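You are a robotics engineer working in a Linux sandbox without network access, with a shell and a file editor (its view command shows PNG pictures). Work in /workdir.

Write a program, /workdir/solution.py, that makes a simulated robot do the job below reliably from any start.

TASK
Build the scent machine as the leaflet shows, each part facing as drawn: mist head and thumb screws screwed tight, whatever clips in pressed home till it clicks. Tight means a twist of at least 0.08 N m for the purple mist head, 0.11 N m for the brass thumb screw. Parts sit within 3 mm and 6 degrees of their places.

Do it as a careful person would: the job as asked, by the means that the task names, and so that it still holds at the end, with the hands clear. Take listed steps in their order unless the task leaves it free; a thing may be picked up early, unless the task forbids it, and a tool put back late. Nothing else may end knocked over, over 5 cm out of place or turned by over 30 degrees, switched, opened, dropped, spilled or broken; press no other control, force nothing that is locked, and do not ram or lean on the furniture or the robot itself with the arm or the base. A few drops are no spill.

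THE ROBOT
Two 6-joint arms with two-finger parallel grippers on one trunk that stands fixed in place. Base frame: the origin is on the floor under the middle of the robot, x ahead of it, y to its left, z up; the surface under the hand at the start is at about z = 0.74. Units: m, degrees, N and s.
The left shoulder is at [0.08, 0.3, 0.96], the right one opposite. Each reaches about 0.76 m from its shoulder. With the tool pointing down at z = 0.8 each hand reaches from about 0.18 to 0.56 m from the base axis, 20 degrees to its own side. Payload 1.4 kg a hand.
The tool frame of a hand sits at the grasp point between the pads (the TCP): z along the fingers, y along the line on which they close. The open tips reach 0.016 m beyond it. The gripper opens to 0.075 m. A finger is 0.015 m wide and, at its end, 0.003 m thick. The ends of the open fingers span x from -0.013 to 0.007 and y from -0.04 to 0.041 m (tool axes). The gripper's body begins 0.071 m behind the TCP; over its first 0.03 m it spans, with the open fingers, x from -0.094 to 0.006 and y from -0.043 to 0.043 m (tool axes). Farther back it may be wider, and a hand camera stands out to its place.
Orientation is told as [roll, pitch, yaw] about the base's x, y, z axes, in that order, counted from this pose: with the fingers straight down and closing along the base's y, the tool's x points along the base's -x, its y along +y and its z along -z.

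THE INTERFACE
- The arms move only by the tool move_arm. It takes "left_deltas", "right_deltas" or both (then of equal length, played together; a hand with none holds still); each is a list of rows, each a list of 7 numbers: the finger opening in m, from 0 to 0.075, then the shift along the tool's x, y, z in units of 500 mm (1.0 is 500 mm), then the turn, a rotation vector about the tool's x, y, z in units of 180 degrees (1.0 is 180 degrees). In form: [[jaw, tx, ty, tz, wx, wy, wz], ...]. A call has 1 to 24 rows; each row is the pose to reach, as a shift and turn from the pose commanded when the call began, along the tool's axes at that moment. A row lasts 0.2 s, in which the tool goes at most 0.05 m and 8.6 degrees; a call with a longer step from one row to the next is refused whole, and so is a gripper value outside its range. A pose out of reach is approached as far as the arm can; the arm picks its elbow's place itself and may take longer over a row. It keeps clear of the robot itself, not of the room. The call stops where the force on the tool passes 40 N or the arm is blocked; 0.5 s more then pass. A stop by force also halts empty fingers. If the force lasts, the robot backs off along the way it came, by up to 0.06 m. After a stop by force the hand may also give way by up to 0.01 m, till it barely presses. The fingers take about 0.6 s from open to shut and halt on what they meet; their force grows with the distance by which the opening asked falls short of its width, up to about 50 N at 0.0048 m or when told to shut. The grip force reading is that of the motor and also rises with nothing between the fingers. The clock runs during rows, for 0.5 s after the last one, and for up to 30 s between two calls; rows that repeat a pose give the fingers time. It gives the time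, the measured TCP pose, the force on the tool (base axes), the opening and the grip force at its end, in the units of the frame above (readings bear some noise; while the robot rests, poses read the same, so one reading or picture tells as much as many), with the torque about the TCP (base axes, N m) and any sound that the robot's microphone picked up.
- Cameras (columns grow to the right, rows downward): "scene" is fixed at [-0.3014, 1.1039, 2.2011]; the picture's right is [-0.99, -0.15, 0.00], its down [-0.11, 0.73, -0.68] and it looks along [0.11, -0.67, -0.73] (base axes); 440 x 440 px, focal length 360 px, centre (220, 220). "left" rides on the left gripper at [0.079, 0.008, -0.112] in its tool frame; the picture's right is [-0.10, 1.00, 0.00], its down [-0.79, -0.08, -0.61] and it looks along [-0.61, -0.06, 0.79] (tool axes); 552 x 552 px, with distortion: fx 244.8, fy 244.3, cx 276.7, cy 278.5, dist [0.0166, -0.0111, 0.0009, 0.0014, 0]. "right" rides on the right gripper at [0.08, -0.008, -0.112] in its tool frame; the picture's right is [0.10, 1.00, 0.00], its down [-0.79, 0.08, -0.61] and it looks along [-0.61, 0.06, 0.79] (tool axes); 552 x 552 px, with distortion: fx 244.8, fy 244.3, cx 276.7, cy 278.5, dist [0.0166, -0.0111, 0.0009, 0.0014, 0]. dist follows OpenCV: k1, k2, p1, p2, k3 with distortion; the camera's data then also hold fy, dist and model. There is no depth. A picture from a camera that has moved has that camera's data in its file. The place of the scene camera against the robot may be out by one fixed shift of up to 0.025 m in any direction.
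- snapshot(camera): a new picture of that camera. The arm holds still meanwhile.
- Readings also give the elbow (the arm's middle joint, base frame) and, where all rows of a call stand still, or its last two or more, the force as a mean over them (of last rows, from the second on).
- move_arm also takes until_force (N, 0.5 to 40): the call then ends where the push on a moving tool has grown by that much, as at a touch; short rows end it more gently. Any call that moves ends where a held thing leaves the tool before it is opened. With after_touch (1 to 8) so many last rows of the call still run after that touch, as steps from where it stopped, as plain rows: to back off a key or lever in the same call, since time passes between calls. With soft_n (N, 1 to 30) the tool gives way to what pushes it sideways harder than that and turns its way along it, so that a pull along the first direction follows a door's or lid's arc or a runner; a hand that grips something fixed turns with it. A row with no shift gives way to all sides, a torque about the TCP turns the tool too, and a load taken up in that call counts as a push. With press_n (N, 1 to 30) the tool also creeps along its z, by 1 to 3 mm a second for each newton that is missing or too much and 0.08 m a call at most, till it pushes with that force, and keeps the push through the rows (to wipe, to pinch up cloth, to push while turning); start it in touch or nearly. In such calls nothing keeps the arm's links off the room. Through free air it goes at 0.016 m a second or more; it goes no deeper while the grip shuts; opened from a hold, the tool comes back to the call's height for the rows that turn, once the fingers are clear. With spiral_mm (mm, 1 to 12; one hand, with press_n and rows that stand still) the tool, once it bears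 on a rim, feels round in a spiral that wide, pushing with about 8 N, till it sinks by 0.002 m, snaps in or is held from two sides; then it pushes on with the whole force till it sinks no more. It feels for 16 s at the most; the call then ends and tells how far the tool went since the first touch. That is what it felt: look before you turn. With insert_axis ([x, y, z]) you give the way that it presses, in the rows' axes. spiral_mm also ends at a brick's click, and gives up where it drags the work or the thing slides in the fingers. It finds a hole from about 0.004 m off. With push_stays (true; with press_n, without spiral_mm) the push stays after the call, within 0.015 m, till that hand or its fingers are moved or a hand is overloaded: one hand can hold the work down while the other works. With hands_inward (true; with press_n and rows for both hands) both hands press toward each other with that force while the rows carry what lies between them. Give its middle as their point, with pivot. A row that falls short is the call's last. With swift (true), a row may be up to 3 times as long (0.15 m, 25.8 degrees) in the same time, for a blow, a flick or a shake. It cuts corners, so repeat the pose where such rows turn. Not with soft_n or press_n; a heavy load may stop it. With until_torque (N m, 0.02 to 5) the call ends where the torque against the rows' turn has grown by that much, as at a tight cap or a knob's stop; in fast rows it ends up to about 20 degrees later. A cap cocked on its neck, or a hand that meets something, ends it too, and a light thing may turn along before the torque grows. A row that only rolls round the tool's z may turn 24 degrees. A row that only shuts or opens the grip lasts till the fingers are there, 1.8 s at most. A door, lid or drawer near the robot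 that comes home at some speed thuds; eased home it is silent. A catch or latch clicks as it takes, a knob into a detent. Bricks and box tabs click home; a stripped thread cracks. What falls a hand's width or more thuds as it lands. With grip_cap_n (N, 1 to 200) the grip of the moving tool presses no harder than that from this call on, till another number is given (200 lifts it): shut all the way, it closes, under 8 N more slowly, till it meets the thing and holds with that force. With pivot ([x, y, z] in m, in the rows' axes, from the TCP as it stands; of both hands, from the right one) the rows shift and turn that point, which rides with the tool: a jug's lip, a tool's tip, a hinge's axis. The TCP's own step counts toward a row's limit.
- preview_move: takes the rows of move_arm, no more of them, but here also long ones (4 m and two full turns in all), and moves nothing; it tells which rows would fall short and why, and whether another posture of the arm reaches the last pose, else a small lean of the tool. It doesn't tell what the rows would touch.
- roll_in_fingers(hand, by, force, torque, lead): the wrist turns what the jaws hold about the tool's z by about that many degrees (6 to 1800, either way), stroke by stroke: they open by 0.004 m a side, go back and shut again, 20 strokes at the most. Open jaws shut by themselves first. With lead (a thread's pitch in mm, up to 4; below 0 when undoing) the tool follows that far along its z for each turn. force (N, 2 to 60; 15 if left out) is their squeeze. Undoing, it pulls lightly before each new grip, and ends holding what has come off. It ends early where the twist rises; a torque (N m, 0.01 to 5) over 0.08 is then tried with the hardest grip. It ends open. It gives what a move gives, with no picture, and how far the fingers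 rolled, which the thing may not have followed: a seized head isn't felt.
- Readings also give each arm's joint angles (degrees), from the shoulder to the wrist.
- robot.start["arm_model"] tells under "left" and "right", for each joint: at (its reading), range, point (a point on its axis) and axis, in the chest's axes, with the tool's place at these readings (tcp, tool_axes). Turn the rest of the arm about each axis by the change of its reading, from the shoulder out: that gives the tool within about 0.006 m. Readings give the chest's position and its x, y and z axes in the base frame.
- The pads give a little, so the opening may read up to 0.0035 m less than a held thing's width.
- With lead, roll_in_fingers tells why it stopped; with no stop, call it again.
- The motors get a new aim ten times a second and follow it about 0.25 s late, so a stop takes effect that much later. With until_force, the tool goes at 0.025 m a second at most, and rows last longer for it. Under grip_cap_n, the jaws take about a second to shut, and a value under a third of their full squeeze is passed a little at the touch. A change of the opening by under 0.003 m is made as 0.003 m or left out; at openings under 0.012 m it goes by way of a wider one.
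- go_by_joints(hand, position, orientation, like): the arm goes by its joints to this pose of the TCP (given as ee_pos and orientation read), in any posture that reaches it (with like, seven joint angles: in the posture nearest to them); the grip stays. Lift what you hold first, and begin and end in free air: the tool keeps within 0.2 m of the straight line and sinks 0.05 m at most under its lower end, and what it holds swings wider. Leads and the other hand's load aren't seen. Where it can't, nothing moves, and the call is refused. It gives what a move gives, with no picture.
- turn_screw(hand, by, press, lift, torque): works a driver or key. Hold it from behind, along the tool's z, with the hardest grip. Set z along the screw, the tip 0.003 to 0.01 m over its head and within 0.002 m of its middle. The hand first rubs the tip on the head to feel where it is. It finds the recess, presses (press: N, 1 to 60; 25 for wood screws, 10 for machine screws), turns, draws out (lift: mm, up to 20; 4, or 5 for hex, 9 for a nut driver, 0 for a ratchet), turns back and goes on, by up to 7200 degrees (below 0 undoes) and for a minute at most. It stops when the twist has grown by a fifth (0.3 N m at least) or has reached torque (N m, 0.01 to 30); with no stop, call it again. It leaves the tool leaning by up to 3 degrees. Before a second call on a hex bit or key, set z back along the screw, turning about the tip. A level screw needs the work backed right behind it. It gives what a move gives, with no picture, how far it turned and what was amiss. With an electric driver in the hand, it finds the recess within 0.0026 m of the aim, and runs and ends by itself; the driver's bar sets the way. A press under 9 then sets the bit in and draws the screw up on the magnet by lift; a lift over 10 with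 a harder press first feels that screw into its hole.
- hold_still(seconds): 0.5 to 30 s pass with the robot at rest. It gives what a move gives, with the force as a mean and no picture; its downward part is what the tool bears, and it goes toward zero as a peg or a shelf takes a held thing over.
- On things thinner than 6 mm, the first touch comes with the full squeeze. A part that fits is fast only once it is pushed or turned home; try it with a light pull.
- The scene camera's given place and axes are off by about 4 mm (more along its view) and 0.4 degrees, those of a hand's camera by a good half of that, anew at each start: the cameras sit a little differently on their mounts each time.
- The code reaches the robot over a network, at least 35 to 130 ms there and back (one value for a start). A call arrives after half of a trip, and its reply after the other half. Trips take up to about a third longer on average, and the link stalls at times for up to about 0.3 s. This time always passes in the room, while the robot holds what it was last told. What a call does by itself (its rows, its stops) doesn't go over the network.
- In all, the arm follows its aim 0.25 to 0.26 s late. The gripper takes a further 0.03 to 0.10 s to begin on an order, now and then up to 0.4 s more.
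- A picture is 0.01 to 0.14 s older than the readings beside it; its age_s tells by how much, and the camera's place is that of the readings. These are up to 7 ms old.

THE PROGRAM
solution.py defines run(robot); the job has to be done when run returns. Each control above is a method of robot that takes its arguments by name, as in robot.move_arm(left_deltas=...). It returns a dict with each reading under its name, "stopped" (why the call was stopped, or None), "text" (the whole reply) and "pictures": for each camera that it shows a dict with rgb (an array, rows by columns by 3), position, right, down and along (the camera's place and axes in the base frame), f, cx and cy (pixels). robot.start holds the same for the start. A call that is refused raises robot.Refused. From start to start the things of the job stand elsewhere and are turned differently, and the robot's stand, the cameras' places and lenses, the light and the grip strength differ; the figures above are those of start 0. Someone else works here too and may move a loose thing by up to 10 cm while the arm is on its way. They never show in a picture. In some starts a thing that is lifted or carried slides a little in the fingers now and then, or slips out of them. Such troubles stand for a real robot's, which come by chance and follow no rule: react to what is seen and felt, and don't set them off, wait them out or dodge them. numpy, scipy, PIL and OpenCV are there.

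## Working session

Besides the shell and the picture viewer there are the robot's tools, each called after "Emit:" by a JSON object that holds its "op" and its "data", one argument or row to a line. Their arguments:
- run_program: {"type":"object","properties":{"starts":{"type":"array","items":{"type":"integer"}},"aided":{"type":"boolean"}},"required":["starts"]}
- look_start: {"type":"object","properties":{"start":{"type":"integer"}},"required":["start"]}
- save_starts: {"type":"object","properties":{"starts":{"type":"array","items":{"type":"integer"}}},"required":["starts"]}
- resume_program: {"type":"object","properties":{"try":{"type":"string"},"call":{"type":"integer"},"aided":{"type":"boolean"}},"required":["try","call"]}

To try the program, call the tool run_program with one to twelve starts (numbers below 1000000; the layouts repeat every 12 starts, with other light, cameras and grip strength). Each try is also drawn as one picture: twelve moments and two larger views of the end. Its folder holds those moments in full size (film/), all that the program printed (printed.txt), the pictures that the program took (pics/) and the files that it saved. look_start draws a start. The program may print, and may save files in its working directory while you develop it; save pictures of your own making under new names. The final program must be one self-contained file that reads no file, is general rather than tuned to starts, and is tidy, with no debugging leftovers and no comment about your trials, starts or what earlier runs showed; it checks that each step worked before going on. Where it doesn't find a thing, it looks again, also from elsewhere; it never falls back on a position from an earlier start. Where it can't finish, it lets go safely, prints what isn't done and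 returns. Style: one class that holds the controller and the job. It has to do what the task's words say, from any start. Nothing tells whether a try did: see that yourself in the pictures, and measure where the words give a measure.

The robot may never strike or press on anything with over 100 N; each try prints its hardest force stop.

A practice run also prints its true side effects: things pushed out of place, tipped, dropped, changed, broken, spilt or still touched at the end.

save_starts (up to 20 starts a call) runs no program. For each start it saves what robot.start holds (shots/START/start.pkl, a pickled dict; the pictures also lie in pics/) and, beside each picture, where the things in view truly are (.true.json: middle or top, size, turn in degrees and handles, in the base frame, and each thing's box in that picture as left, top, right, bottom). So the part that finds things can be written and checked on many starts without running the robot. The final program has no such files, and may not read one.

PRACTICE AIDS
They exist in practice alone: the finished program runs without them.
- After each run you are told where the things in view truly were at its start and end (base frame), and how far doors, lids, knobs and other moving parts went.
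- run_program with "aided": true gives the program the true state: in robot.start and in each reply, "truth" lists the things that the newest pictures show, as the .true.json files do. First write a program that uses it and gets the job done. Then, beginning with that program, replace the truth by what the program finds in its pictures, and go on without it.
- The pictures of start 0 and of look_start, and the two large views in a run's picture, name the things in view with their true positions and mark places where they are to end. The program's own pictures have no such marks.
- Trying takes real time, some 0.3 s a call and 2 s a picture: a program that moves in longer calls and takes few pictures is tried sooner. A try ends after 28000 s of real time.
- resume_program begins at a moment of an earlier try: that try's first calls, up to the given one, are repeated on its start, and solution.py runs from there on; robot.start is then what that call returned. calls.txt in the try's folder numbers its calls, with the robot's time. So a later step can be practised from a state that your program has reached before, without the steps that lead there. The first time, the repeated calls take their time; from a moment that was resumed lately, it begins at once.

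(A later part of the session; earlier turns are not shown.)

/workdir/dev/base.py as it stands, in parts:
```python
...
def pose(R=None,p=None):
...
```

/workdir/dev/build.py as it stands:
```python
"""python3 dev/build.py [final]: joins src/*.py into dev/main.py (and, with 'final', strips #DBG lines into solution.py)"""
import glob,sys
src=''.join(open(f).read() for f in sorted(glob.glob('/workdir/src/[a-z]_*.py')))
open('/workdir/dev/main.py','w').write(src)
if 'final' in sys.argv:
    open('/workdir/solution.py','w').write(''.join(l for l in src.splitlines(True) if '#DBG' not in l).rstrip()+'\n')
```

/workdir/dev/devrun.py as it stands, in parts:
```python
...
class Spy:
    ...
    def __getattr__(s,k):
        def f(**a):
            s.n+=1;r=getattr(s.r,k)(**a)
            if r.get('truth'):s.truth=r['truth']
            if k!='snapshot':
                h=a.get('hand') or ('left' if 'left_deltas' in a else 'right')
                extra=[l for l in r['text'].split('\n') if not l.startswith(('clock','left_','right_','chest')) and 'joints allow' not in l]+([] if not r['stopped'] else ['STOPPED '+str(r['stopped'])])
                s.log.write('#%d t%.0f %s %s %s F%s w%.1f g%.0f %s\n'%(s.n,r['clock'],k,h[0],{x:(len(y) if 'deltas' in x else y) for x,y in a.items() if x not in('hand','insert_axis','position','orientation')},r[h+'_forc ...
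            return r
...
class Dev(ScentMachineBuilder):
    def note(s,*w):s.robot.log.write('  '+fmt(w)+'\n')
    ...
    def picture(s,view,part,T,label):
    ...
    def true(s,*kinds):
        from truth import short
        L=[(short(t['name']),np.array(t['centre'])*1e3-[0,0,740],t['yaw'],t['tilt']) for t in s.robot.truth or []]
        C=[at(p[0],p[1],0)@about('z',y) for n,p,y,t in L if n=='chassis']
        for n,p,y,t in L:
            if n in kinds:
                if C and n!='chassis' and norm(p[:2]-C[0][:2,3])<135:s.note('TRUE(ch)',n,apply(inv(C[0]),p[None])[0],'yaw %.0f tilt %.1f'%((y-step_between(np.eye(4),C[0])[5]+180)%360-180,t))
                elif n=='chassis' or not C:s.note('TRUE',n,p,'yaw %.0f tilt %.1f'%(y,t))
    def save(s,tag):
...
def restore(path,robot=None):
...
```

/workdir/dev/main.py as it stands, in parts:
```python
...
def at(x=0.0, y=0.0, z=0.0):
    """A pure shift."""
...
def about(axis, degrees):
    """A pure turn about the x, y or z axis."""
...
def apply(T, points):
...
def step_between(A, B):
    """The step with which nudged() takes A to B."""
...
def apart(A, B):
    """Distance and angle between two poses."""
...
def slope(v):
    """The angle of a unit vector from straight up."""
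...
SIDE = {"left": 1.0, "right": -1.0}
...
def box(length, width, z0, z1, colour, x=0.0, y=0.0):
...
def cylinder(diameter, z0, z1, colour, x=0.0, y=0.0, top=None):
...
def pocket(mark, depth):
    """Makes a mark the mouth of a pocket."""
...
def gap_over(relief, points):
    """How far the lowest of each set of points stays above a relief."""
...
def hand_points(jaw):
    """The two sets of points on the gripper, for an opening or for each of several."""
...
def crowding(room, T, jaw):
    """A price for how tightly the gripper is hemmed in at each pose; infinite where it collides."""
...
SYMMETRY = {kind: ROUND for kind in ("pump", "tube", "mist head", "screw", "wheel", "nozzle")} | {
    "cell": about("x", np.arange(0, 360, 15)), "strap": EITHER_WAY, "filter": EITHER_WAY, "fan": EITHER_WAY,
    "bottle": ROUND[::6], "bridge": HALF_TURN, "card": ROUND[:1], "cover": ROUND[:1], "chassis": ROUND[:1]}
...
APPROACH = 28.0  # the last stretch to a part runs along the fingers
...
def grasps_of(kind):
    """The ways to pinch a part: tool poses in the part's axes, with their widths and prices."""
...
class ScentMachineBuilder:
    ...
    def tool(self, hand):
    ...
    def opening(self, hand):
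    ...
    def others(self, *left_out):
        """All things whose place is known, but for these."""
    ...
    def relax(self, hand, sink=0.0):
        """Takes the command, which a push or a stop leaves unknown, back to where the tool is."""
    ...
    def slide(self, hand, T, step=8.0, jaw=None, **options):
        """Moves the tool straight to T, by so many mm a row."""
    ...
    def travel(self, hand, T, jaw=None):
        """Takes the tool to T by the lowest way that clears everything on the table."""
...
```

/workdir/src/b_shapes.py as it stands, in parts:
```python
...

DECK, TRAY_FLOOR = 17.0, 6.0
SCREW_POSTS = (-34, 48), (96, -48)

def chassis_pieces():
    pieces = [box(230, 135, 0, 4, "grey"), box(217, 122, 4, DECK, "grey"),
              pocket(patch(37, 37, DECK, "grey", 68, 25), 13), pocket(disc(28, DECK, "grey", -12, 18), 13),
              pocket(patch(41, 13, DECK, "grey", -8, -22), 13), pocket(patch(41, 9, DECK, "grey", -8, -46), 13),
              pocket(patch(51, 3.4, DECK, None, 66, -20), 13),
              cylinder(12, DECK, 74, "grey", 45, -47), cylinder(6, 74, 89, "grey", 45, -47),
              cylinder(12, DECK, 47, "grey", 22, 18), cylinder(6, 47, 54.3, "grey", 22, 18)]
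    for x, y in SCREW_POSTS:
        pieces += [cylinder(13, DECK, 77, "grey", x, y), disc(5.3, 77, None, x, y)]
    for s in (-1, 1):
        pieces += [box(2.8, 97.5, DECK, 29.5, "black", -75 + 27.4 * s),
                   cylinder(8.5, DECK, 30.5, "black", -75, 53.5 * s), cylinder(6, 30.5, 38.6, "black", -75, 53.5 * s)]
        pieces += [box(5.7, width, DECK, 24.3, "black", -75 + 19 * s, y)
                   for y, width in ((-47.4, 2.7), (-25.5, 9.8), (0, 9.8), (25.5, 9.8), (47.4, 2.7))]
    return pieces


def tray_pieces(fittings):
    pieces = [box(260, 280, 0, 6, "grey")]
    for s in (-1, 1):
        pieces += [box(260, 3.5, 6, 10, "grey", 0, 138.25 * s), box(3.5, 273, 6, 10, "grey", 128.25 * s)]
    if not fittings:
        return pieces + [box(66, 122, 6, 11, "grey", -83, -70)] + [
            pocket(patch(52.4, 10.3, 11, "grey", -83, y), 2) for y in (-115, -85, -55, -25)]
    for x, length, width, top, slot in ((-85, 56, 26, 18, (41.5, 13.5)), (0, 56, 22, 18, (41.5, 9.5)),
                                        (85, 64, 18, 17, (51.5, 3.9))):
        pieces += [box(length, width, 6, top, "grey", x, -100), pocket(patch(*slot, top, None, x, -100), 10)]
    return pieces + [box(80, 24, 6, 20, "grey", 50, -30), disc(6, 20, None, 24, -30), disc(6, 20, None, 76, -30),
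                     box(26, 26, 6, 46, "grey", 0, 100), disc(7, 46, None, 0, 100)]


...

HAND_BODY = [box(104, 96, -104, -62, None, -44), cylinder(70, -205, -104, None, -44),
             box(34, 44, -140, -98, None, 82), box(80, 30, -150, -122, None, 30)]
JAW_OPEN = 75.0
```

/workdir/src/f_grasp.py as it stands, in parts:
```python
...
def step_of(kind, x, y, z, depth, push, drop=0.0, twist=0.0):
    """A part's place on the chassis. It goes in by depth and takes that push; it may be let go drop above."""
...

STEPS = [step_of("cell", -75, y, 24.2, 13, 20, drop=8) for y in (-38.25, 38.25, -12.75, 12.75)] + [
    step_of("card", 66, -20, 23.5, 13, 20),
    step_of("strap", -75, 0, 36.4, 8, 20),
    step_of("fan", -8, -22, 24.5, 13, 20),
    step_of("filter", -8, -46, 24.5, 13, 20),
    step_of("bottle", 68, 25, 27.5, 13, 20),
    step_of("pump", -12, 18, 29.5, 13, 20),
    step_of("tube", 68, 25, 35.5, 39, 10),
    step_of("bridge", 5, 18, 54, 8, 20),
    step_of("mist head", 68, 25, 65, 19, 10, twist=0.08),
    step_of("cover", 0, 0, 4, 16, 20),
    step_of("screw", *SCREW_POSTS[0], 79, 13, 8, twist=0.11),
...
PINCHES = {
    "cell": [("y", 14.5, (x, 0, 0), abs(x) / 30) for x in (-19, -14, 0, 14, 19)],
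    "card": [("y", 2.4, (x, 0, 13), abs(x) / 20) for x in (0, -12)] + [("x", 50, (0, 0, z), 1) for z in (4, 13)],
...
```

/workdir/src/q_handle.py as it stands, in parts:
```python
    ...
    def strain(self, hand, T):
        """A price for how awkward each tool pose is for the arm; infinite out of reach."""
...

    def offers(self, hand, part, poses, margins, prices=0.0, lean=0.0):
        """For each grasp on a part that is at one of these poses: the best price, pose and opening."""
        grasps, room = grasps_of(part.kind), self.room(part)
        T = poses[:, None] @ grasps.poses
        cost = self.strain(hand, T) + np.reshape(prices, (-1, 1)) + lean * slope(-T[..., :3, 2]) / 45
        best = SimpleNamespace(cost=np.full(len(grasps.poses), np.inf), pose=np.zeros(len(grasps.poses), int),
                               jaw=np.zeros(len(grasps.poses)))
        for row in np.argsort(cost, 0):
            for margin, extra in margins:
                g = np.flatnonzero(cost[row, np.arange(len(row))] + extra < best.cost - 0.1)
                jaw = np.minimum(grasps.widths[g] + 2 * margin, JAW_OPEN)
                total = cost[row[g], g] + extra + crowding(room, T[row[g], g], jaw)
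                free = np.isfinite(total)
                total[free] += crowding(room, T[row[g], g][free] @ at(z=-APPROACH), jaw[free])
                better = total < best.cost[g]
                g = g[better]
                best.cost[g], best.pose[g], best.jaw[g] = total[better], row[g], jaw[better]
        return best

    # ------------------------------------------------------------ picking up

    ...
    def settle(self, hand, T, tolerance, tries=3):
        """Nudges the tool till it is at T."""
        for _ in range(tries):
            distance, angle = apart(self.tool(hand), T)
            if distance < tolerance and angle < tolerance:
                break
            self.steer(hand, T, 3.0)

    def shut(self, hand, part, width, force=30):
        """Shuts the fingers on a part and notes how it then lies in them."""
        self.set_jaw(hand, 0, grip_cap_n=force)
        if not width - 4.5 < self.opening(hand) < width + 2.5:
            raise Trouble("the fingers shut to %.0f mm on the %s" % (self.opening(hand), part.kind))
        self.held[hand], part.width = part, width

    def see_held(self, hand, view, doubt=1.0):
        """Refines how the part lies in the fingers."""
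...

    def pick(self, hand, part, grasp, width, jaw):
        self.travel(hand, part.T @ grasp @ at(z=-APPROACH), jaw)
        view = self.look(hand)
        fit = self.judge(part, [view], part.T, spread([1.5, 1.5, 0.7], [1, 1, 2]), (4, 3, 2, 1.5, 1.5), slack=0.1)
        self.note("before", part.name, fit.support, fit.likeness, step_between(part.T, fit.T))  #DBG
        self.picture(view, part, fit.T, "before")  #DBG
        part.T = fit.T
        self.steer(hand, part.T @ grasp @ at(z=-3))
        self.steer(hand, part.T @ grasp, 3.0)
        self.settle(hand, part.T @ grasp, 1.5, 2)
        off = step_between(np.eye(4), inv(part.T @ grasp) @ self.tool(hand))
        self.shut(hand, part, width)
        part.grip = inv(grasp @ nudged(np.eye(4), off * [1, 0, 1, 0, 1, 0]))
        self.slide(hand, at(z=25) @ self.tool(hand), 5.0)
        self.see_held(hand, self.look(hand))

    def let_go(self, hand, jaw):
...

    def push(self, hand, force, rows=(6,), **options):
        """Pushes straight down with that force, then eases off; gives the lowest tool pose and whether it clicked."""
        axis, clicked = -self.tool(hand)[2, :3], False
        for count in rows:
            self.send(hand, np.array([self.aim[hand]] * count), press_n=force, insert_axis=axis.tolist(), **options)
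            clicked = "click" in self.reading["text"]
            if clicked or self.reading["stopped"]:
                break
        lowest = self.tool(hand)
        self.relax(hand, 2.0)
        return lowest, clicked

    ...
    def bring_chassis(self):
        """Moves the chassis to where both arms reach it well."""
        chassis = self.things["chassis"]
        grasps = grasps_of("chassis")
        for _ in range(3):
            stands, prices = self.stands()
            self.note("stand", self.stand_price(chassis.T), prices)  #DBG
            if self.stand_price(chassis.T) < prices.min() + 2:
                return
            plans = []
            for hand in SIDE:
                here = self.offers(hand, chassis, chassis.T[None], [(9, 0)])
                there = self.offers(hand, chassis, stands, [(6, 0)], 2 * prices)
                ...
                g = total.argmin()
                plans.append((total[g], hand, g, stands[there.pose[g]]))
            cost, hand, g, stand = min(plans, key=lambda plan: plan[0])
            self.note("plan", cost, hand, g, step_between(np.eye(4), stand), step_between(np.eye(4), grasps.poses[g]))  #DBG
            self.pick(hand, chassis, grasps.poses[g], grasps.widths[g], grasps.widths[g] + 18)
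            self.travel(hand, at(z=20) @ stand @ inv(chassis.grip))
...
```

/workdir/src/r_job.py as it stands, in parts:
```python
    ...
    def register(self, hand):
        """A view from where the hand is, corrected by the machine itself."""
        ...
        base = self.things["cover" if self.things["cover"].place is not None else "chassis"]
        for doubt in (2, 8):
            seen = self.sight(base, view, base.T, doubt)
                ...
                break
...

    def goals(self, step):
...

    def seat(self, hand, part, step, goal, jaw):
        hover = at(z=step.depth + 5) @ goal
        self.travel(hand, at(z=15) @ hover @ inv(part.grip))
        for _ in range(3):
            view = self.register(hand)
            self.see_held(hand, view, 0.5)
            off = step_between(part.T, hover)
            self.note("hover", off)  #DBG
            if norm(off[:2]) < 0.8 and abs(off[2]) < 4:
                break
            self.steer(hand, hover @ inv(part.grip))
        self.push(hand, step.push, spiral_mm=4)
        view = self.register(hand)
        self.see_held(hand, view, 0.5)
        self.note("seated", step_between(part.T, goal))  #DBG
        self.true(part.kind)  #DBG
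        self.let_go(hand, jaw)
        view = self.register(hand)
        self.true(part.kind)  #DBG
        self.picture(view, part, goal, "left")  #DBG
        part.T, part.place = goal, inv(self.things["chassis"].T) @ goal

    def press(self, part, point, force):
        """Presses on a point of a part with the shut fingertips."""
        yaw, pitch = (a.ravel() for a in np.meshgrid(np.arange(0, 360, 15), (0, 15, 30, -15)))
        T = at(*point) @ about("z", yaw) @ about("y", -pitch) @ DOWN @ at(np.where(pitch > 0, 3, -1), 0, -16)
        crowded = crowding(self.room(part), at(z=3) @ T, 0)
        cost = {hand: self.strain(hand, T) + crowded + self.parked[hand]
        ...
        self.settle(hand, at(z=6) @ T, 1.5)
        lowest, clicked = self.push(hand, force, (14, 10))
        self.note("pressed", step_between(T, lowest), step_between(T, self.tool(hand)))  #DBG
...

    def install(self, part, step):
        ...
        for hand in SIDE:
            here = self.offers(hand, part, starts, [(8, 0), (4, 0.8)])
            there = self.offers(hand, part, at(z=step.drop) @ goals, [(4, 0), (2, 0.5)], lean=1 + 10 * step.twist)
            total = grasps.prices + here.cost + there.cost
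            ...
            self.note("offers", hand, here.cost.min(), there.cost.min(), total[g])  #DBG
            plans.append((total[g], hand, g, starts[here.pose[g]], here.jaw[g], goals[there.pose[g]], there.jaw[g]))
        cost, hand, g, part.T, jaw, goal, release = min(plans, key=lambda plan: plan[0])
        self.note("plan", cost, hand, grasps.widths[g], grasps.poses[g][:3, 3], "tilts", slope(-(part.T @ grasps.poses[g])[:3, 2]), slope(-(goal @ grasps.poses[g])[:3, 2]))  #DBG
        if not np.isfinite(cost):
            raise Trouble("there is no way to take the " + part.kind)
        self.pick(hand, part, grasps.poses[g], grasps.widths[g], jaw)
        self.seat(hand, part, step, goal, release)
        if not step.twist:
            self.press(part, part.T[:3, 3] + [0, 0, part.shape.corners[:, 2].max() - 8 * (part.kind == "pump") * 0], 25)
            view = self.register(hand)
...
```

View /workdir/pics/m.png

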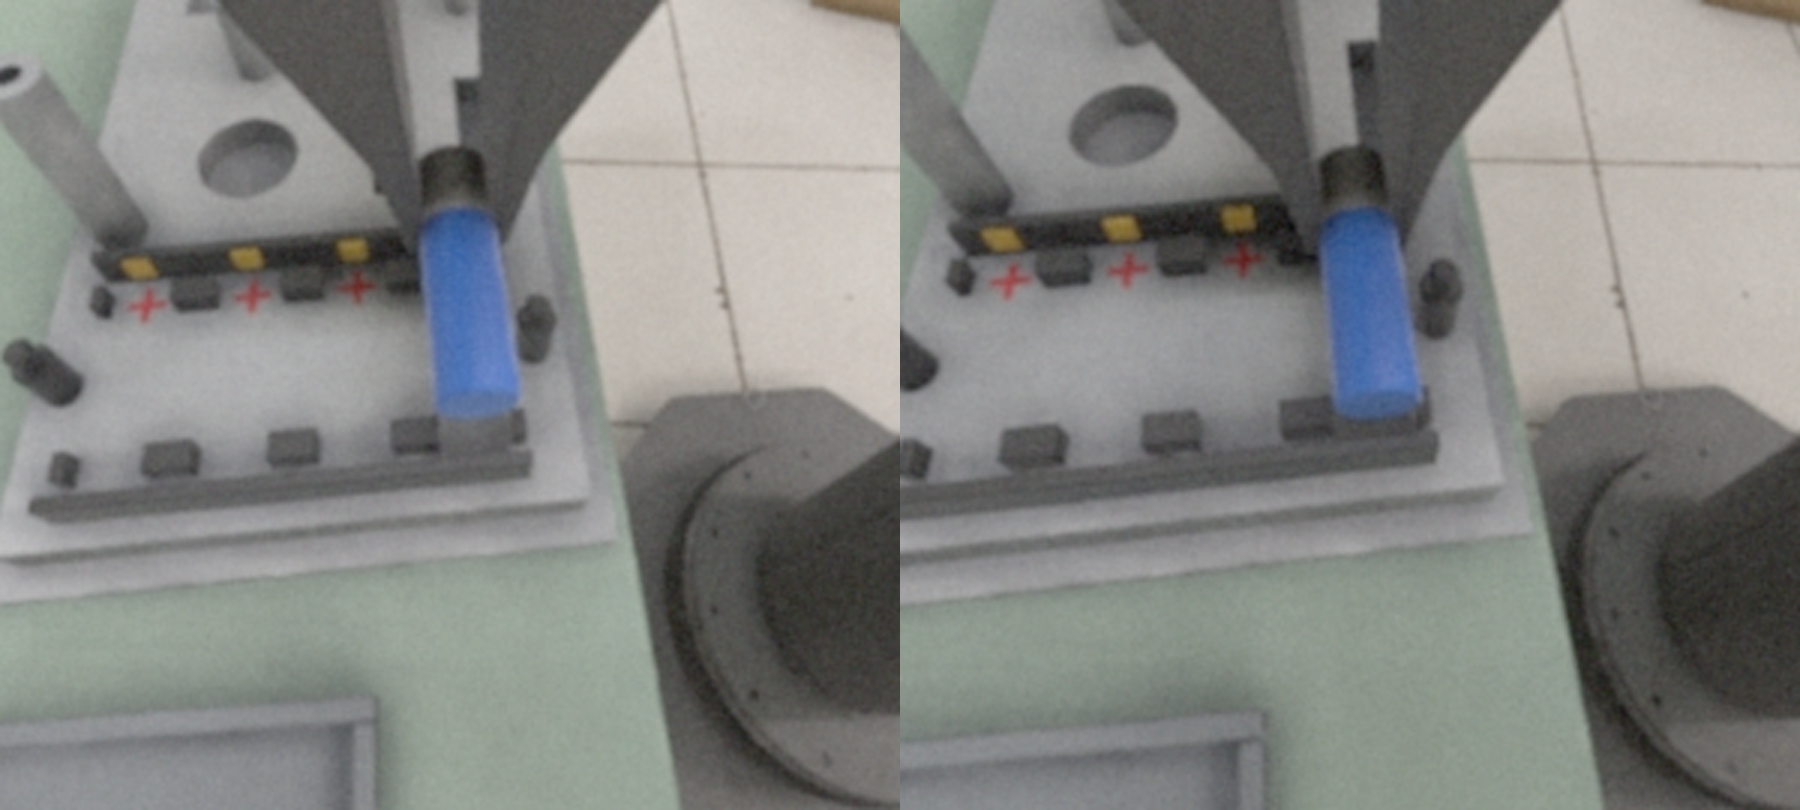

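```bash
cd /workdir; python3 - <<'E'
p='/workdir/src/r_job.py';s=open(p).read()
a=s.index("    def seat(");b=s.index("    def press(")
s=s[:a]+'''    def seat(self, hand, part, step, goal, jaw):
        hover = at(z=step.depth + 4) @ goal
        self.travel(hand, at(z=10) @ hover @ inv(part.grip))
        for attempt in range(4):
            for _ in range(2):
                self.see_held(hand, self.register(hand), 0.5)
                self.settle(hand, hover @ inv(part.grip), 0.6, 8)
            self.note("hover", step_between(hover, self.tool(hand) @ part.grip))  #DBG
            lowest, _ = self.push(hand, 4, ease=False)
            self.note("touch", step_between(goal, lowest @ part.grip))  #DBG
            if (lowest @ part.grip)[2, 3] > goal[2, 3] + step.depth - 3.5:
                lowest, _ = self.push(hand, 6, spiral_mm=3, ease=False)
                self.note("spiral", step_between(goal, lowest @ part.grip))  #DBG
            self.relax(hand, 2)
            self.see_held(hand, self.register(hand), 1)
            self.note("seated", step_between(goal, part.T))  #DBG
            self.true(part.kind)  #DBG
            if part.T[2, 3] < goal[2, 3] + step.depth - 3 and apart(part.T, goal)[1] < 7:
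                break
            self.slide(hand, at(z=8) @ self.tool(hand))
        self.let_go(hand, jaw)
        view = self.register(hand)
        self.true(part.kind)  #DBG
        self.picture(view, part, goal, "left")  #DBG
        part.T, part.place = goal, inv(self.things["chassis"].T) @ goal

'''+s[b:]
s=s.replace("for doubt in (2, 8):","for doubt in (3.5, 8):")
open(p,'w').write(s)
p='/workdir/src/q_handle.py';s=open(p).read()
s=s.replace("rows=(6,), **options","rows=(6,), ease=True, **options").replace("        self.relax(hand, 2.0)\n","        if ease:\n            self.relax(hand, 2.0)\n")
s=s.replace('''            distance, angle = apart(self.tool(hand), T)
            if distance < tolerance and angle < tolerance:
                break
''','''            off = step_between(self.tool(hand), T)
            if norm(off * [1, 1, 0.3, 0.3, 0.3, 0.5]) < tolerance:
                break
''').replace("force=30","force=45").replace("self.settle(hand, part.T @ grasp, 1.5, 2)","self.settle(hand, part.T @ grasp, 1.0, 3)")
open(p,'w').write(s)
p='/workdir/src/b_shapes.py';s=open(p).read()
s=s.replace('''cylinder(8.5, DECK, 30.5, "black", -75, 53.5 * s), cylinder(6, 30.5, 38.6, "black", -75, 53.5 * s)]''','''pocket(cylinder(8.5, DECK, 30.5, "black", -75, 53.5 * s), 8),
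                   pocket(cylinder(6, 30.5, 38.6, "black", -75, 53.5 * s), 16)]''')
open(p,'w').write(s)
p='/workdir/src/f_grasp.py';s=open(p).read()
s=s.replace("[(\"y\", 14.5, (x, 0, 0), abs(x) / 30) for x in (-19, -14, 0, 14, 19)]","[(\"y\", 14.5, (x, 0, 0), abs(x) / 8) for x in (-14, 0, 14)]").replace('step_of("cell", -75, y, 24.2, 13, 20, drop=8)','step_of("cell", -75.3, y, 24.2, 12.5, 20, drop=4)')
open(p,'w').write(s)
E
python3 dev/build.py
cat > solution.py <<'E'
import sys;sys.path.insert(0,'/workdir/dev')
from devrun import *
def run(robot):
    b=restore('/workdir/runs/014_start36/ck_chassis.pkl',robot)
    b.robot.n=108;b.reading=robot.start;b.relax('right',-1);b.slide('right',at(z=30)@b.tool('right'))
    try:
      for k,step in enumerate(STEPS[:4]):
            part=[t for t in b.things.values() if t.kind==step.kind and t.place is None][0]
            b.note('=====',part.name)
            b.install(part,step)
            b.save('s%d'%k)
    except Exception:b.note(traceback.format_exc()[-300:])
E
```

```text
(no output)
```

Emit:
{"op": "resume_program", "data": {
  "try": "014_start36",
  "call": 108,
  "aided": true
}}

```text
start 36: the program ran to its end; ended at 580 s after 242 calls; force stops 0; side effects: none; picture: runs/022_start36/film.png
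truly, at the start (base frame, m): scent machine chassis middle [0.51, -0.123, 0.784], turned 97.0 degrees; black fan middle [0.524, -0.286, 0.76], turned 25.0 degrees; yellow air filter middle [0.412, -0.449, 0.768], turned -90.0 degrees; air pump middle [0.628, -0.402, 0.771], turned -40.0 degrees; square oil bottle middle [0.567, -0.437, 0.769], turned 28.0 degrees; white suction tube middle [0.493, -0.483, 0.763], turned -118.0 degrees; white cover middle [0.572, 0.185, 0.794], turned -90.0 degrees; blue cell middle [0.343, 0.3, 0.747], turned -69.0 degrees; blue cell middle [0.42, 0.18, 0.753], turned 40.0 degrees; blue cell middle [0.448, 0.268, 0.756], turned -90.0 degrees; blue cell middle [0.428, 0.103, 0.753], turned 107.0 degrees; red cell strap middle [0.467, 0.13, 0.751], turned 0.0 degrees; green circuit card middle [0.361, -0.555, 0.746], turned -76.0 degrees; orange air bridge middle [0.46, -0.416, 0.753], turned 100.0 degrees; purple mist head middle [0.593, -0.338, 0.761], turned -168.0 degrees; brass thumb screw middle [0.641, -0.508, 0.758], turned 83.0 degrees
truly, at the end (base frame, m): scent machine chassis middle [0.383, -0.082, 0.784], turned -89.0 degrees; black fan middle [0.524, -0.286, 0.76], turned 25.0 degrees; square oil bottle middle [0.567, -0.437, 0.769], turned 28.0 degrees; white cover middle [0.572, 0.185, 0.794], turned -90.0 degrees; blue cell middle [0.42, -0.006, 0.763], turned -89.0 degrees; blue cell middle [0.369, -0.007, 0.763], turned -88.0 degrees; blue cell middle [0.344, -0.008, 0.763], turned -88.0 degrees; blue cell middle [0.395, -0.007, 0.763], turned -88.0 degrees; red cell strap middle [0.467, 0.13, 0.751], turned 0.0 degrees; purple mist head middle [0.593, -0.338, 0.761], turned -168.0 degrees; black timer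 wheel middle [0.34, 0.176, 0.747], turned 90.0 degrees; machine parts board middle [0.503, 0.185, 0.745], turned -90.0 degrees; scent machine leaflet middle [0.794, -0.136, 0.873], turned -84.0 degrees
```

```bash
cd /workdir; python3 dev/lg.py "" "====|plan|pressed|n: [12]|seated|TRUE|hover|touch|spiral|rror|roub|\|.|sound|CHECK|lick" "[lp][er][fe][ts]"; grep -c steer runs/022*/log.txt
```

```text
/workdir/runs/022_start36
 ===== cell0
 plan 0.84 left 14.50 [-1.5 0. 11. ] tilts 0.49 15.00
 hover [ 0.16 -0.53 0.69 -0.16 -0.03 0.21]
 touch [-0.05 -0.86 10.49 -0.26 -0.04 0.21]
#140 t269 l {n6, press_n: 6, spiral_mm: 3} F[1.1, -0.1, -1.5] w13.2 g50 the left tool went since the first touch: [-0.0002, -0.0005, -0.0044] | stopped in row 6 (left hand): it sank and bears again, or is held from two sides; the com
 spiral [-0.18 -1.13 7.17 -0.18 -0.05 0.71]
 seated [ 0.17 0.14 8.32 -1.12 -0.14 0.68]
 TRUE(ch) cell [-77.69 -38.65 32. ] yaw -2 tilt 19.0
 TRUE(ch) cell [-74.39 -38.43 30. ] yaw 1 tilt 24.0
 pressed [ 0.3 -1.61 -3.48 0.59 -1.31 -0.2 ] [ 1.12 -0.55 0.89 0.89 -1.65 -0.2 ]
 TRUE(ch) cell [-75.39 -38.39 23. ] yaw 1 tilt 30.0
 CHECKPOINT s0 call 155 real 38 cpu 6
 ===== cell1
 plan 4.22 left 14.50 [ -7.8  0.  -10.51] tilts 29.84 33.23
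 hover [-0.45 0.6 -0.68 -0.23 -0.32 -0. ]
 touch [ 1.36 -1.98 10.31 -0.7 -1.03 -0.13]
#187 t342 l {n6, press_n: 6, spiral_mm: 3} F[-4.7, 2.8, 7.6] w13.0 g50 the left tool went since the first touch: [0.0001, 0.0003, -0.0012]
 spiral [ 2.23 -0.68 8.79 -1.7 -2.92 -0.15]
 seated [ 2.02 -0.61 9.85 -2.02 -2.83 -0.14]
 TRUE(ch) cell [-75.66 39.66 33. ] yaw 0 tilt 123.0
 TRUE(ch) cell [-75.39 -38.39 23. ] yaw 1 tilt 28.0
 hover [-0.42 0.21 -0.75 -0.07 0.12 0.03]
 touch [ 0.24 -1.07 5.67 -0.17 0.14 -0.07]
 seated [ 0.27 -0.68 5.96 -0.08 0.09 -0.34]
 TRUE(ch) cell [-74.7  38.63 29. ] yaw 0 tilt 120.0
 TRUE(ch) cell [-75.39 -38.39 23. ] yaw 1 tilt 28.0
 TRUE(ch) cell [-75.34 38.32 29. ] yaw 1 tilt 136.0
 TRUE(ch) cell [-74.67 -37.7  23. ] yaw 1 tilt 28.0
 pressed [ 4.74 -1.05 -3.34 1.72 -3.42 0.38] [ 4.71 -1.57 2.14 2.22 -4.06 0.26]
 TRUE(ch) cell [-75.34 38.32 23. ] yaw 0 tilt 97.0
 TRUE(ch) cell [-74.69 -38.7  23. ] yaw 1 tilt 28.0
 CHECKPOINT s1 call 215 real 81 cpu 10
 ===== cell2
 plan 2.76 left 14.50 [ -4.81  0.  -12.17] tilts 15.49 15.00
 hover [ 0.01 -0.57 0.66 -0.1  0.18 0. ]
 touch [ 2.36 -3.05 10.2 -0.54 -0.61 -0.05]
#245 t429 l {n6, press_n: 6, spiral_mm: 3} F[-3.5, 1.5, 7.0] w13.2 g50 the left tool went since the first touch: [-0.001, -0.0002, -0.0035]
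 spiral [ 2.15 -2.56 6.01 -0.9 -0.33 1.43]
 seated [ 2.69 -3.24 8.14 -6.23 -0.77 0.94]
 TRUE(ch) cell [-75.34 38.32 23. ] yaw 0 tilt 98.0
 TRUE(ch) cell [-72.2 -10.74 32. ] yaw 2 tilt 20.0
 TRUE(ch) cell [-74.69 -38.7  23. ] yaw 1 tilt 28.0
 TRUE(ch) cell [-75.34 38.32 23. ] yaw 0 tilt 98.0
 TRUE(ch) cell [-75.23 -12.69 30. ] yaw 1 tilt 20.0
 TRUE(ch) cell [-74.69 -38.7  23. ] yaw 1 tilt 28.0
 pressed [ 2.13 -1.74 -3.17 1.09 -1.88 0.41] [ 2.37 -0.91 1.31 1.49 -2.29 0.41]
 TRUE(ch) cell [-75.34 38.32 23. ] yaw 0 tilt 98.0
 TRUE(ch) cell [-75.23 -12.69 23. ] yaw 1 tilt 30.0
 TRUE(ch) cell [-74.69 -38.7  23. ] yaw 1 tilt 28.0
 CHECKPOINT s2 call 260 real 116 cpu 14
 ===== cell3
 plan 3.62 right 14.50 [ -1.92  0.  -12.95] tilts 15.76 21.09
 hover [ 0.34 0.1  2.83 -0.07 0.18 0.21]
 touch [ 1.31 1.82 10.61 0.33 -0.19 0.31]
#297 t514 r {n6, press_n: 6, spiral_mm: 3} F[-1.6, -1.3, 7.3] w13.2 g50 the right tool went since the first touch: [0.0007, -0.0001, -0.0003]
 spiral [ 2.11 1.4  9.58 0.46 -3.19 0.69]
 seated [ 1.97 0.54 9.9  0.89 -3.11 0.97]
 TRUE(ch) cell [-75.34 38.32 23. ] yaw 0 tilt 99.0
 TRUE(ch) cell [-75.23 -12.69 23. ] yaw 1 tilt 28.0
 TRUE(ch) cell [-74.69 -38.7  23. ] yaw 1 tilt 28.0
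 TRUE(ch) cell [-75.76 14.32 34. ] yaw 2 tilt 172.0
 hover [-0.42 0.11 -0.62 -0.11 0.01 0.09]
 touch [-0.21 2.34 10.46 0.5 -0.36 0.19]
#316 t546 r {n6, press_n: 6, spiral_mm: 3} F[0.2, 1.4, 9.1] w13.2 g50 the right tool went since the first touch: [0.0004, -0.0002, -0.0003]
 spiral [ 1.21 1.1  9.6  0.62 -3.35 -0. ]
 seated [ 0.82 1.42 11.31 1.08 -3.5  0.38]
 TRUE(ch) cell [-75.34 38.32 23. ] yaw 0 tilt 99.0
 TRUE(ch) cell [-75.23 -12.69 23. ] yaw 1 tilt 28.0
 TRUE(ch) cell [-74.67 -37.7  23. ] yaw 1 tilt 27.0
 TRUE(ch) cell [-76.78 13.34 35. ] yaw 1 tilt 172.0
 hover [ 1.13 -1.  0.97 0.19 -0.13 -0.31]
 touch [ 0.23 1.78 5.31 0.5 -0.4 -0.13]
 seated [ 0.89 -0.72 6.89 -0.49 -0.35 -0.36]
 TRUE(ch) cell [-75.34 38.32 23. ] yaw 0 tilt 99.0
 TRUE(ch) cell [-75.23 -12.69 23. ] yaw 1 tilt 28.0
 TRUE(ch) cell [-74.67 -37.7  23. ] yaw 1 tilt 27.0
 TRUE(ch) cell [-74.76 14.31 29. ] yaw 1 tilt 169.0
 TRUE(ch) cell [-75.34 38.32 23. ] yaw 0 tilt 99.0
 TRUE(ch) cell [-75.23 -12.69 23. ] yaw 1 tilt 28.0
 TRUE(ch) cell [-74.67 -37.7  23. ] yaw 1 tilt 27.0
 TRUE(ch) cell [-74.76 14.31 29. ] yaw 1 tilt 169.0
 pressed [-0.77 0.75 -2.09 -0.16 -0.02 -0.24] [-0.72 0.87 1.5 -0.31 -0.06 -0.04]
 TRUE(ch) cell [-75.34 38.32 23. ] yaw 0 tilt 99.0
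 TRUE(ch) cell [-75.23 -12.69 23. ] yaw 1 tilt 28.0
 TRUE(ch) cell [-74.67 -37.7  23. ] yaw 1 tilt 27.0
 TRUE(ch) cell [-74.78 13.31 23. ] yaw 1 tilt 153.0
 CHECKPOINT s3 call 350 real 184 cpu 19
107
```

```bash
cd /workdir; grep -E "press_n: 25|'press_n': 25|sank" runs/022*/log.txt | cut -c1-520; python3 dev/lg.py | sed -n '30,62p'
```

```text
#140 t269 move_arm l {'left_deltas': 6, 'press_n': 6, 'spiral_mm': 3} F[1.1, -0.1, -1.5] w13.2 g50 the left tool went since the first touch: [-0.0002, -0.0005, -0.0044] | stopped in row 6 (left hand): it sank and bears again, or is held from two sides; the commanded pose is now the measured one | STOPPED stopped in row 6 (left hand): it sank and bears again, or is held from two sides; the commanded pose is now the measured one
#151 t282 move_arm l {'left_deltas': 14, 'press_n': 25} F[-3.3, 3.0, 22.8] w0.0 g5 heard: snap
#152 t285 move_arm l {'left_deltas': 10, 'press_n': 25} F[-2.7, 3.5, 23.7] w0.0 g6 
#211 t368 move_arm l {'left_deltas': 14, 'press_n': 25} F[-5.2, 3.7, 21.6] w0.0 g10 heard: snap
#212 t370 move_arm l {'left_deltas': 10, 'press_n': 25} F[-6.6, 4.1, 25.1] w0.0 g10 
#256 t442 move_arm l {'left_deltas': 14, 'press_n': 25} F[-2.5, 2.9, 20.9] w0.2 g0 
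#257 t445 move_arm l {'left_deltas': 10, 'press_n': 25} F[-5.3, 2.1, 24.5] w0.7 g1 heard: snap
#346 t576 move_arm r {'right_deltas': 14, 'press_n': 25} F[-0.7, -0.8, 20.7] w0.0 g38 heard: snap
#347 t578 move_arm r {'right_deltas': 10, 'press_n': 25} F[-3.3, -3.1, 24.2] w0.0 g38 
#127 t251 l {n4} F[-1.0, 0.3, 0.1] w13.2 g50
 steer [ 0.17 -1.19 0.57 0.15 -0.07 -0.61]
#128 t252 l {n1} F[4.1, -3.5, -0.4] w13.2 g50
 steer [-0.25 1.51 1.19 0.23 0.03 -0.21]
#129 t252 l {n1} F[1.3, -1.8, 0.0] w13.2 g50
 steer [ 0.66 0.76 0.8 -0.05 -0.39 -0.01]
#130 t253 l {n1} F[1.5, -1.7, -0.5] w13.2 g50
 steer [ 1.45 -0.73 3.47 -0.36 -0.42 0.29]
#131 t254 l {n2} F[-0.9, 0.7, -1.3] w13.2 g50
 steer [ 0.89 -1.04 1.76 -0.35 -0.42 0.19]
#132 t255 l {n1} F[-0.4, 0.2, -0.5] w13.2 g50
 steer [-0.13 0.84 -0.05 0.1  0.21 0.18]
#133 t255 l {n1} F[3.3, -2.8, -2.2] w13.2 g50
 steer [-0.71 0.82 -0.77 0.2  0.31 0.18]
#134 t256 l {n1} F[5.0, -4.4, -2.3] w13.2 g50
 steer [-0.55 0.14 -2.56 0.11 0.22 -0.12]
 register 0.72 1061.37 [ 1.62 0.75 1.71 -0.16 -0.1  0.14]
 held cell0 0.38 0.14 73.45 [ 0.12 0.32 0.03 0.01 -0.46 0.51]
#136 t257 l {n1} F[0.2, 0.5, -0.5] w13.2 g49
 steer [-0.13 1.43 -4.07 0.44 0.03 0.3 ]
#137 t258 l {n2} F[-1.6, 0.9, -0.6] w13.2 g50
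 steer [-0.52 0.48 -1.38 0.17 0.04 -0.41]
#138 t259 l {n1} F[0.4, -0.6, -0.4] w13.2 g50
 steer [-0.14 0.48 -0.68 0.16 0.03 -0.21]
 hover [ 0.16 -0.53 0.69 -0.16 -0.03 0.21]
#139 t261 l {n6, press_n: 4} F[1.7, -1.7, 3.3] w13.2 g50
 touch [-0.05 -0.86 10.49 -0.26 -0.04 0.21]
#140 t269 l {n6, press_n: 6, spiral_mm: 3} F[1.1, -0.1, -1.5] w13.2 g50 the left tool went since the first touch: [-0.0002, -0.0005, -0.0044] | stopped in row 6 (left hand): it sank and bears again, or is held from two sides; the com
 spiral [-0.18 -1.13 7.17 -0.18 -0.05 0.71]
#141 t270 go_by_joints l {like: [45.9, 60.4, 0.0, 60.4, 69.8, 75.9, -42.4]} F[3.5, -3.1, -1.3] w13.2 g51
 register 0.76 1034.16 [-0.14 0.38 -0.17 -0.05 -0.03 -0.01]
 held cell0 0.51 0.34 68.52 [ 2.09 -0.07 -1.52 0.05 -0.86 0.28]
 seated [ 0.17 0.14 8.32 -1.12 -0.14 0.68]
```

```bash
cd /workdir
python3 - <<'E'
import re
p='/workdir/src/b_shapes.py';s=open(p).read()
a=s.index("def chassis_pieces");b=s.index("def tray_pieces")
c=s[a:b]
for o,n in (("0, 4, ","0, 3, "),("122, 4, DECK","122, 3, DECK"),("DECK, 74,","DECK, 73,"),("74, 89","73, 88"),("DECK, 47,","DECK, 46,"),("47, 54.3","46, 53.3"),("DECK, 77","DECK, 76"),("5.3, 77","5.3, 76"),("29.5","28.5"),("30.5","29.5"),("38.6","37.6"),("24.3","23.3")):
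    assert o in c,o;c=c.replace(o,n)
s=(s[:a]+c+s[b:]).replace("= 17.0, 6.0","= 16.0, 6.0")
open(p,'w').write(s)
p='/workdir/src/f_grasp.py';s=open(p).read()
s=s.replace("-75.3, y, 24.2","-74.9, y, 23.2").replace("-20, 23.5","-20, 23").replace("0, 36.4","0, 35.4").replace("24.5, 13","24, 12").replace("27.5, 13","27, 12").replace("29.5, 13","29, 12").replace("18, 54, 8","18, 53, 8").replace('"cover", 0, 0, 4','"cover", 0, 0, 3')
open(p,'w').write(s)
p='/workdir/src/q_handle.py';s=open(p).read()
s=s.replace('''clicked = "click" in self.reading["text"]''','''clicked = any(sound in self.reading["text"].partition("heard")[2] for sound in ("snap", "click"))''')
open(p,'w').write(s)
p='/workdir/src/r_job.py';s=open(p).read()
s=s.replace("(14, 10))","(14, 10, 10))").replace('''[0, 0, part.shape.corners[:, 2].max() - 8 * (part.kind == "pump") * 0], 25)''','''[0, 0, part.shape.corners[:, 2].max()], 29)''')
open(p,'w').write(s)
p='/workdir/dev/devrun.py';s=open(p).read()
s=s.replace("'position','orientation')","'position','orientation','like')").replace("' | '.join(extra)","' | '.join(extra).replace('; the commanded pose is now the measured one','').replace('tool went since the first touch','went')").replace("+([] if not r['stopped'] else ['STOPPED '+str(r['stopped'])])","")
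s=s.replace("            if n in kinds:\n","            if n in kinds and (n!='cell' or p[2]>24 or len(kinds)>1):\n")
open(p,'w').write(s)
E
python3 dev/build.py
cat > solution.py <<'E'
import sys;sys.path.insert(0,'/workdir/dev')
from devrun import *
def run(robot):
    b=restore('/workdir/runs/022_start36/ck_s3.pkl',robot)
    try:
      for k in (5,6,7,8,9,11):
            step=STEPS[k]
            part=[t for t in b.things.values() if t.kind==step.kind and t.place is None][0]
            b.note('=====',part.name)
            b.install(part,step)
            b.save('s%d'%k)
    except Exception:b.note(traceback.format_exc()[-300:])
E
```

```text
(no output)
```

Emit:
{"op": "resume_program", "data": {
  "try": "022_start36",
  "call": 350,
  "aided": true
}}

```text
start 36: the program ran to its end; ended at 586 s after 4 calls; force stops 0; side effects: none; picture: runs/023_start36/film.png
truly, at the start (base frame, m): scent machine chassis middle [0.51, -0.123, 0.784], turned 97.0 degrees; black fan middle [0.524, -0.286, 0.76], turned 25.0 degrees; yellow air filter middle [0.412, -0.449, 0.768], turned -90.0 degrees; air pump middle [0.628, -0.402, 0.771], turned -40.0 degrees; square oil bottle middle [0.567, -0.437, 0.769], turned 28.0 degrees; white suction tube middle [0.493, -0.483, 0.763], turned -118.0 degrees; white cover middle [0.572, 0.185, 0.794], turned -90.0 degrees; blue cell middle [0.343, 0.3, 0.747], turned -69.0 degrees; blue cell middle [0.42, 0.18, 0.753], turned 40.0 degrees; blue cell middle [0.448, 0.268, 0.756], turned -90.0 degrees; blue cell middle [0.428, 0.103, 0.753], turned 107.0 degrees; red cell strap middle [0.467, 0.13, 0.751], turned 0.0 degrees; green circuit card middle [0.361, -0.555, 0.746], turned -76.0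 degrees; orange air bridge middle [0.46, -0.416, 0.753], turned 100.0 degrees; purple mist head middle [0.593, -0.338, 0.761], turned -168.0 degrees; brass thumb screw middle [0.641, -0.508, 0.758], turned 83.0 degrees
truly, at the end (base frame, m): scent machine chassis middle [0.383, -0.082, 0.784], turned -89.0 degrees; black fan middle [0.524, -0.286, 0.76], turned 25.0 degrees; square oil bottle middle [0.567, -0.437, 0.769], turned 28.0 degrees; white cover middle [0.572, 0.185, 0.794], turned -90.0 degrees; blue cell middle [0.42, -0.006, 0.763], turned -89.0 degrees; blue cell middle [0.369, -0.007, 0.763], turned -88.0 degrees; blue cell middle [0.344, -0.008, 0.763], turned -88.0 degrees; blue cell middle [0.395, -0.007, 0.763], turned -88.0 degrees; red cell strap middle [0.467, 0.13, 0.751], turned 0.0 degrees; silver nozzle middle [0.405, 0.333, 0.749], turned 165.0 degrees; black timer wheel middle [0.34, 0.176, 0.747], turned 90.0 degrees; machine parts board middle [0.503, 0.185, 0.745], turned -90.0 degrees; green slim bottle middle [0.649, 0.257, 0.506], turned -90.0 degrees; blue slim bottle middle [0.649, 0.322, 0.506], turned -90.0 degrees; scent machine leaflet middle [0.794, -0.136, 0.873], turned -84.0 degrees; orange slim bottle middle [0.649, 0.387, 0.506], turned -90.0 degrees
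```

```bash
cd /workdir; python3 dev/lg.py "" "====|plan|pressed|n: [12]|seated|TRUE|hover|touch|spiral|rror|roub|\|.|heard|CHECK" "[lp][er][fe][ts]"
```

```text
/workdir/runs/023_start36
 ===== strap5
 plan inf left 16 [ 0. -23.5 -1. ] tilts 177.76 180.00
  raise Trouble("there is no way to take the " + part.kind)
main.Trouble: there is no way to take the strap
```

```bash
cd /workdir; python3 - <<'E'
p='/workdir/src/b_shapes.py';s=open(p).read()
s=s.replace("box(104, 96, -104, -62, None, -44)","box(102, 88, -104, -70, None, -44)")
open(p,'w').write(s)
p='/workdir/src/q_handle.py';s=open(p).read()
a=s.index("    def offers(");b=s.index("    # ------------------------------------------------------------ picking up")
s=s[:a]+'''    def offers(self, hand, part, poses, margins, prices=0.0, upright=0.0, leans=(0,)):
        """For each grasp on a part at one of these poses: the lowest price, with its pose, tool pose and opening.

        margins: the room beside each pad and its price. leans: by how much the fingers may meet the part askew.
        """
        grasps, room = grasps_of(part.kind), self.room(part)
        askew = at(z=8) @ about("x", leans) @ at(z=-8)
        T = (poses[:, None, None] @ grasps.poses @ askew[:, None]).reshape(-1, len(grasps.poses), 4, 4)
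        prices = (np.ones(len(poses)) * prices)[:, None] + np.abs(leans) / 6
        cost = self.strain(hand, T) + prices.reshape(-1, 1) + upright * slope(-T[..., :3, 2]) / 45
        every = np.arange(len(grasps.poses))
        best = SimpleNamespace(cost=every + np.inf, row=every * 0, jaw=every * 0.0)
        for row in np.argsort(cost, 0):
            for margin, extra in margins:
                g = np.flatnonzero(cost[row, every] + extra < best.cost - 0.1)
                jaw = np.minimum(grasps.widths[g] + 2 * margin, JAW_OPEN)
                total = cost[row[g], g] + extra + crowding(room, T[row[g], g], jaw)
                free = np.isfinite(total)
                total[free] += crowding(room, T[row[g], g][free] @ at(z=-APPROACH), jaw[free])
                better = total < best.cost[g]
                g = g[better]
                best.cost[g], best.row[g], best.jaw[g] = total[better], row[g], jaw[better]
        best.pose, best.tool = poses[best.row // len(leans)], T[best.row, every]
        return best

'''+s[b:]
s=s.replace("stands[there.pose[g]]","there.pose[g]")
s=s.replace('''    def pick(self, hand, part, grasp, width, jaw):
        self.travel''','''    def pick(self, hand, part, offer, g):
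        """Takes a part by the grasp number g of an offer."""
        grasps, part.T = grasps_of(part.kind), offer.pose[g]
        grasp, width, jaw = inv(part.T) @ offer.tool[g], grasps.widths[g], offer.jaw[g]
        self.travel''').replace("part.grip = inv(grasp @ nudged","part.grip = inv(grasps.poses[g] @ nudged")
s=s.replace("plans.append((total[g], hand, g, there.pose[g]))","plans.append((total[g], hand, g, here, there.pose[g]))").replace("cost, hand, g, stand = min","cost, hand, g, here, stand = min").replace("self.pick(hand, chassis, grasps.poses[g], grasps.widths[g], grasps.widths[g] + 18)","self.pick(hand, chassis, here, g)")
open(p,'w').write(s)
p='/workdir/src/r_job.py';s=open(p).read()
s=s.replace("[(8, 0), (4, 0.8)])","[(8, 0), (4, 0.8)], leans=(0,) if len(starts) > 4 else (0, -12, 12))").replace("lean=1 + 10","upright=1 + 10")
s=s.replace("g, starts[here.pose[g]], here.jaw[g], goals[there.pose[g]], there.jaw[g]))","g, here, there.pose[g], there.jaw[g]))").replace("g, part.T, jaw, goal, release = min","g, here, goal, release = min").replace("self.pick(hand, part, grasps.poses[g], grasps.widths[g], jaw)","self.pick(hand, part, here, g)").replace("slope(-(part.T @ grasps.poses[g])[:3, 2])","slope(-here.tool[g][:3, 2])")
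open(p,'w').write(s)
E
python3 dev/build.py; cd dev; cat > t_plan.py <<'E'
from devrun import *
b=restore('/workdir/runs/022_start36/ck_s3.pkl')
for k,step in enumerate(STEPS):
    if k<4:continue
    part=[t for t in b.things.values() if t.kind==step.kind and t.place is None][0];G=grasps_of(part.kind);t=time.time();o=[]
    starts=part.T@SYMMETRY[part.kind]
    for h in SIDE:
        here=b.offers(h,part,starts,[(8,0),(4,.8)],leans=(0,) if len(starts)>4 else (0,-12,12));there=b.offers(h,part,at(z=step.drop)@b.goals(step),[(4,0),(2,.5)],upright=1+10*step.twist)
        o+=[here.cost.min(),there.cost.min(),(G.prices+here.cost+there.cost).min()]
    print(part.name,part.T[:3,3].round(),round(slope(part.T[:3,2])),np.array(o),'%.1fs'%(time.time()-t))
    part.T=b.goals(step)[0];part.place=step.place
E
python3 t_plan.py
```

```text
card4 [ 373. -549.   12.] 95 [ inf  inf  inf 0.01 0.5   inf] 0.2s
strap5 [469. 137.  11.] 1 [inf  0. inf inf  0. inf] 1.0s
fan7 [ 532. -277.   21.] 0 [ inf 0.44  inf 0.   0.   0.  ] 0.6s
filter6 [ 422. -443.   37.] 0 [ inf 0.94  inf 0.   0.5  0.6 ] 0.6s
bottle8 [ 578. -427.   29.] 1 [ inf 1.11  inf 0.43 0.   2.45] 0.2s
pump9 [ 639. -391.   32.] 1 [ inf 0.44  inf 0.45 0.5  2.46] 0.7s
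tube10 [ 505. -478.   26.] 84 [ inf 2.61  inf 0.04 0.   5.44] 0.6s
bridge11 [ 470. -408.   14.] 2 [ inf 0.44  inf 0.   0.   0.87] 0.4s
mist head12 [ 602. -329.   21.] 88 [ inf 1.64  inf 0.11 0.   3.83] 0.5s
cover [574. 195.   6.] 0 [0.56 0.44 3.03  inf 0.    inf] 0.1s
screw13 [ 653. -498.   18.] 1 [ inf 0.27  inf 1.   0.    inf] 0.4s
screw14 [ 354. -445.   13.] 1 [ inf 1.49  inf 0.   0.   0.4 ] 0.5s
wheel15 [341. 181.   7.] 0 [0.   0.44 0.96 0.33 0.   1.18] 0.7s
nozzle16 [ 573. -123.   26.] 179 [1.99 1.11  inf 0.11 0.    inf] 0.4s
```

```bash
cd /workdir/dev; cat > t2.py <<'E'
from devrun import *
b=restore('/workdir/runs/022_start36/ck_s3.pkl')
part=b.things['strap5'];G=grasps_of('strap');room=b.room(part)
T=part.T@G.poses@at(z=8)@about('x',12)@at(z=-8)
for l in (0,12,-12):
    T=part.T@G.poses@at(z=8)@about('x',l)@at(z=-8)
    s=b.strain('left',T);k=np.flatnonzero(s<.3);near,far=(apply(T[k],p) for p in hand_points(24))
    print(l,len(k),gap_over(room[1],near).max(),gap_over(room[5],far).max())
print(room[1][469-150-20:469-150+60:4,800+60:800+220:10])
for t in b.others():print(t.name,t.T[:3,3].round(),end='; ')
E
python3 t2.py
```

```text
0 56 2.403294449769625 -5.044184309633579
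12 32 0.08284654710496042 22.11264163955444
-12 56 0.0818020864760598 22.10810050638531
[[10  6  6  6  6  6  6  6  6  6  6  6  6  6  6  6]
 [10  6  6  6  6  6  6  6  6  6  6  6  6  6  6  6]
 [10  6  6  6  6  6  6  6  6  6  6  6  6  6  6  6]
 [ 0  6  6  6  6  6  6  6  6  6  6  6  6  6  6  6]
 [ 0  6  6  6  6  6  6  6  6  6  6  6  6  6  6  6]
 [ 0  6  6  6  6  6  6  6  6  6  6  6  6  6  6  6]
 [ 0  6  6  6  6  6  6  6  6  6  6  6  6  6  6  6]
 [ 0  6  6  6  6  6  6  6  6  6  6  6  6  6  6  6]
 [ 0  6  6  6  6  6  6  6  6  6  6  6  6  6  6  6]
 [ 0  6  6  6  6  6  6  6  6  6  6  6  6  6  6  6]
 [ 0  6  6  6  6  6  6  6  6  6  6  6  6  6  6  6]
 [ 0  6  6  6  6  6  6  6  6  6  6  6  6  6  6  6]
 [ 0  6  6  6  6  6  6  6  6  6  6  6  6  6  6  6]
 [ 0  6  6  6  6  6  6  6  6  6  6  6  6  6  6  6]
 [ 0  6  6  6  6  6  6  6  6  6  6  6  6  6  6  6]
 [ 0  6  6  6  6  6  6  6  6 82 82 82 82 82 82 82]
 [ 0  6  6 82 82 82 82 82 82 82 82 82 82 82 82 82]
 [ 0  6  6 82 82 82 82 82 82 82 82 82 82 82 82 82]
 [ 0  6  6 82 82 82 82 82 82 82 82 82 82 82 82 82]
 [ 0  6  6 82 82 82 82 82 82 82 82 82 82 82 82 82]]
chassis [386. -74.   0.]; cover [574. 195.   6.]; parts tray [503. 192.   0.]; fittings tray [ 523. -440.    0.]; leaflet [ 800. -121.    0.]; cell0 [344.  -1.  24.]; cell1 [420.   3.  24.]; cell2 [369.   0.  24.]; cell3 [394.   2.  24.]; card4 [ 373. -549.   12.]; strap5 [469. 137.  11.]; filter6 [ 422. -443.   37.]; fan7 [ 532. -277.   21.]; bottle8 [ 578. -427.   29.]; pump9 [ 639. -391.   32.]; tube10 [ 505. -478.   26.]; bridge11 [ 470. -408.   14.]; mist head12 [ 602. -329.   21.]; screw13 [ 653. -498.   18.]; screw14 [ 354. -445.   13.]; wheel15 [341. 181.   7.]; nozzle16 [ 573. -123.   26.]; 
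```

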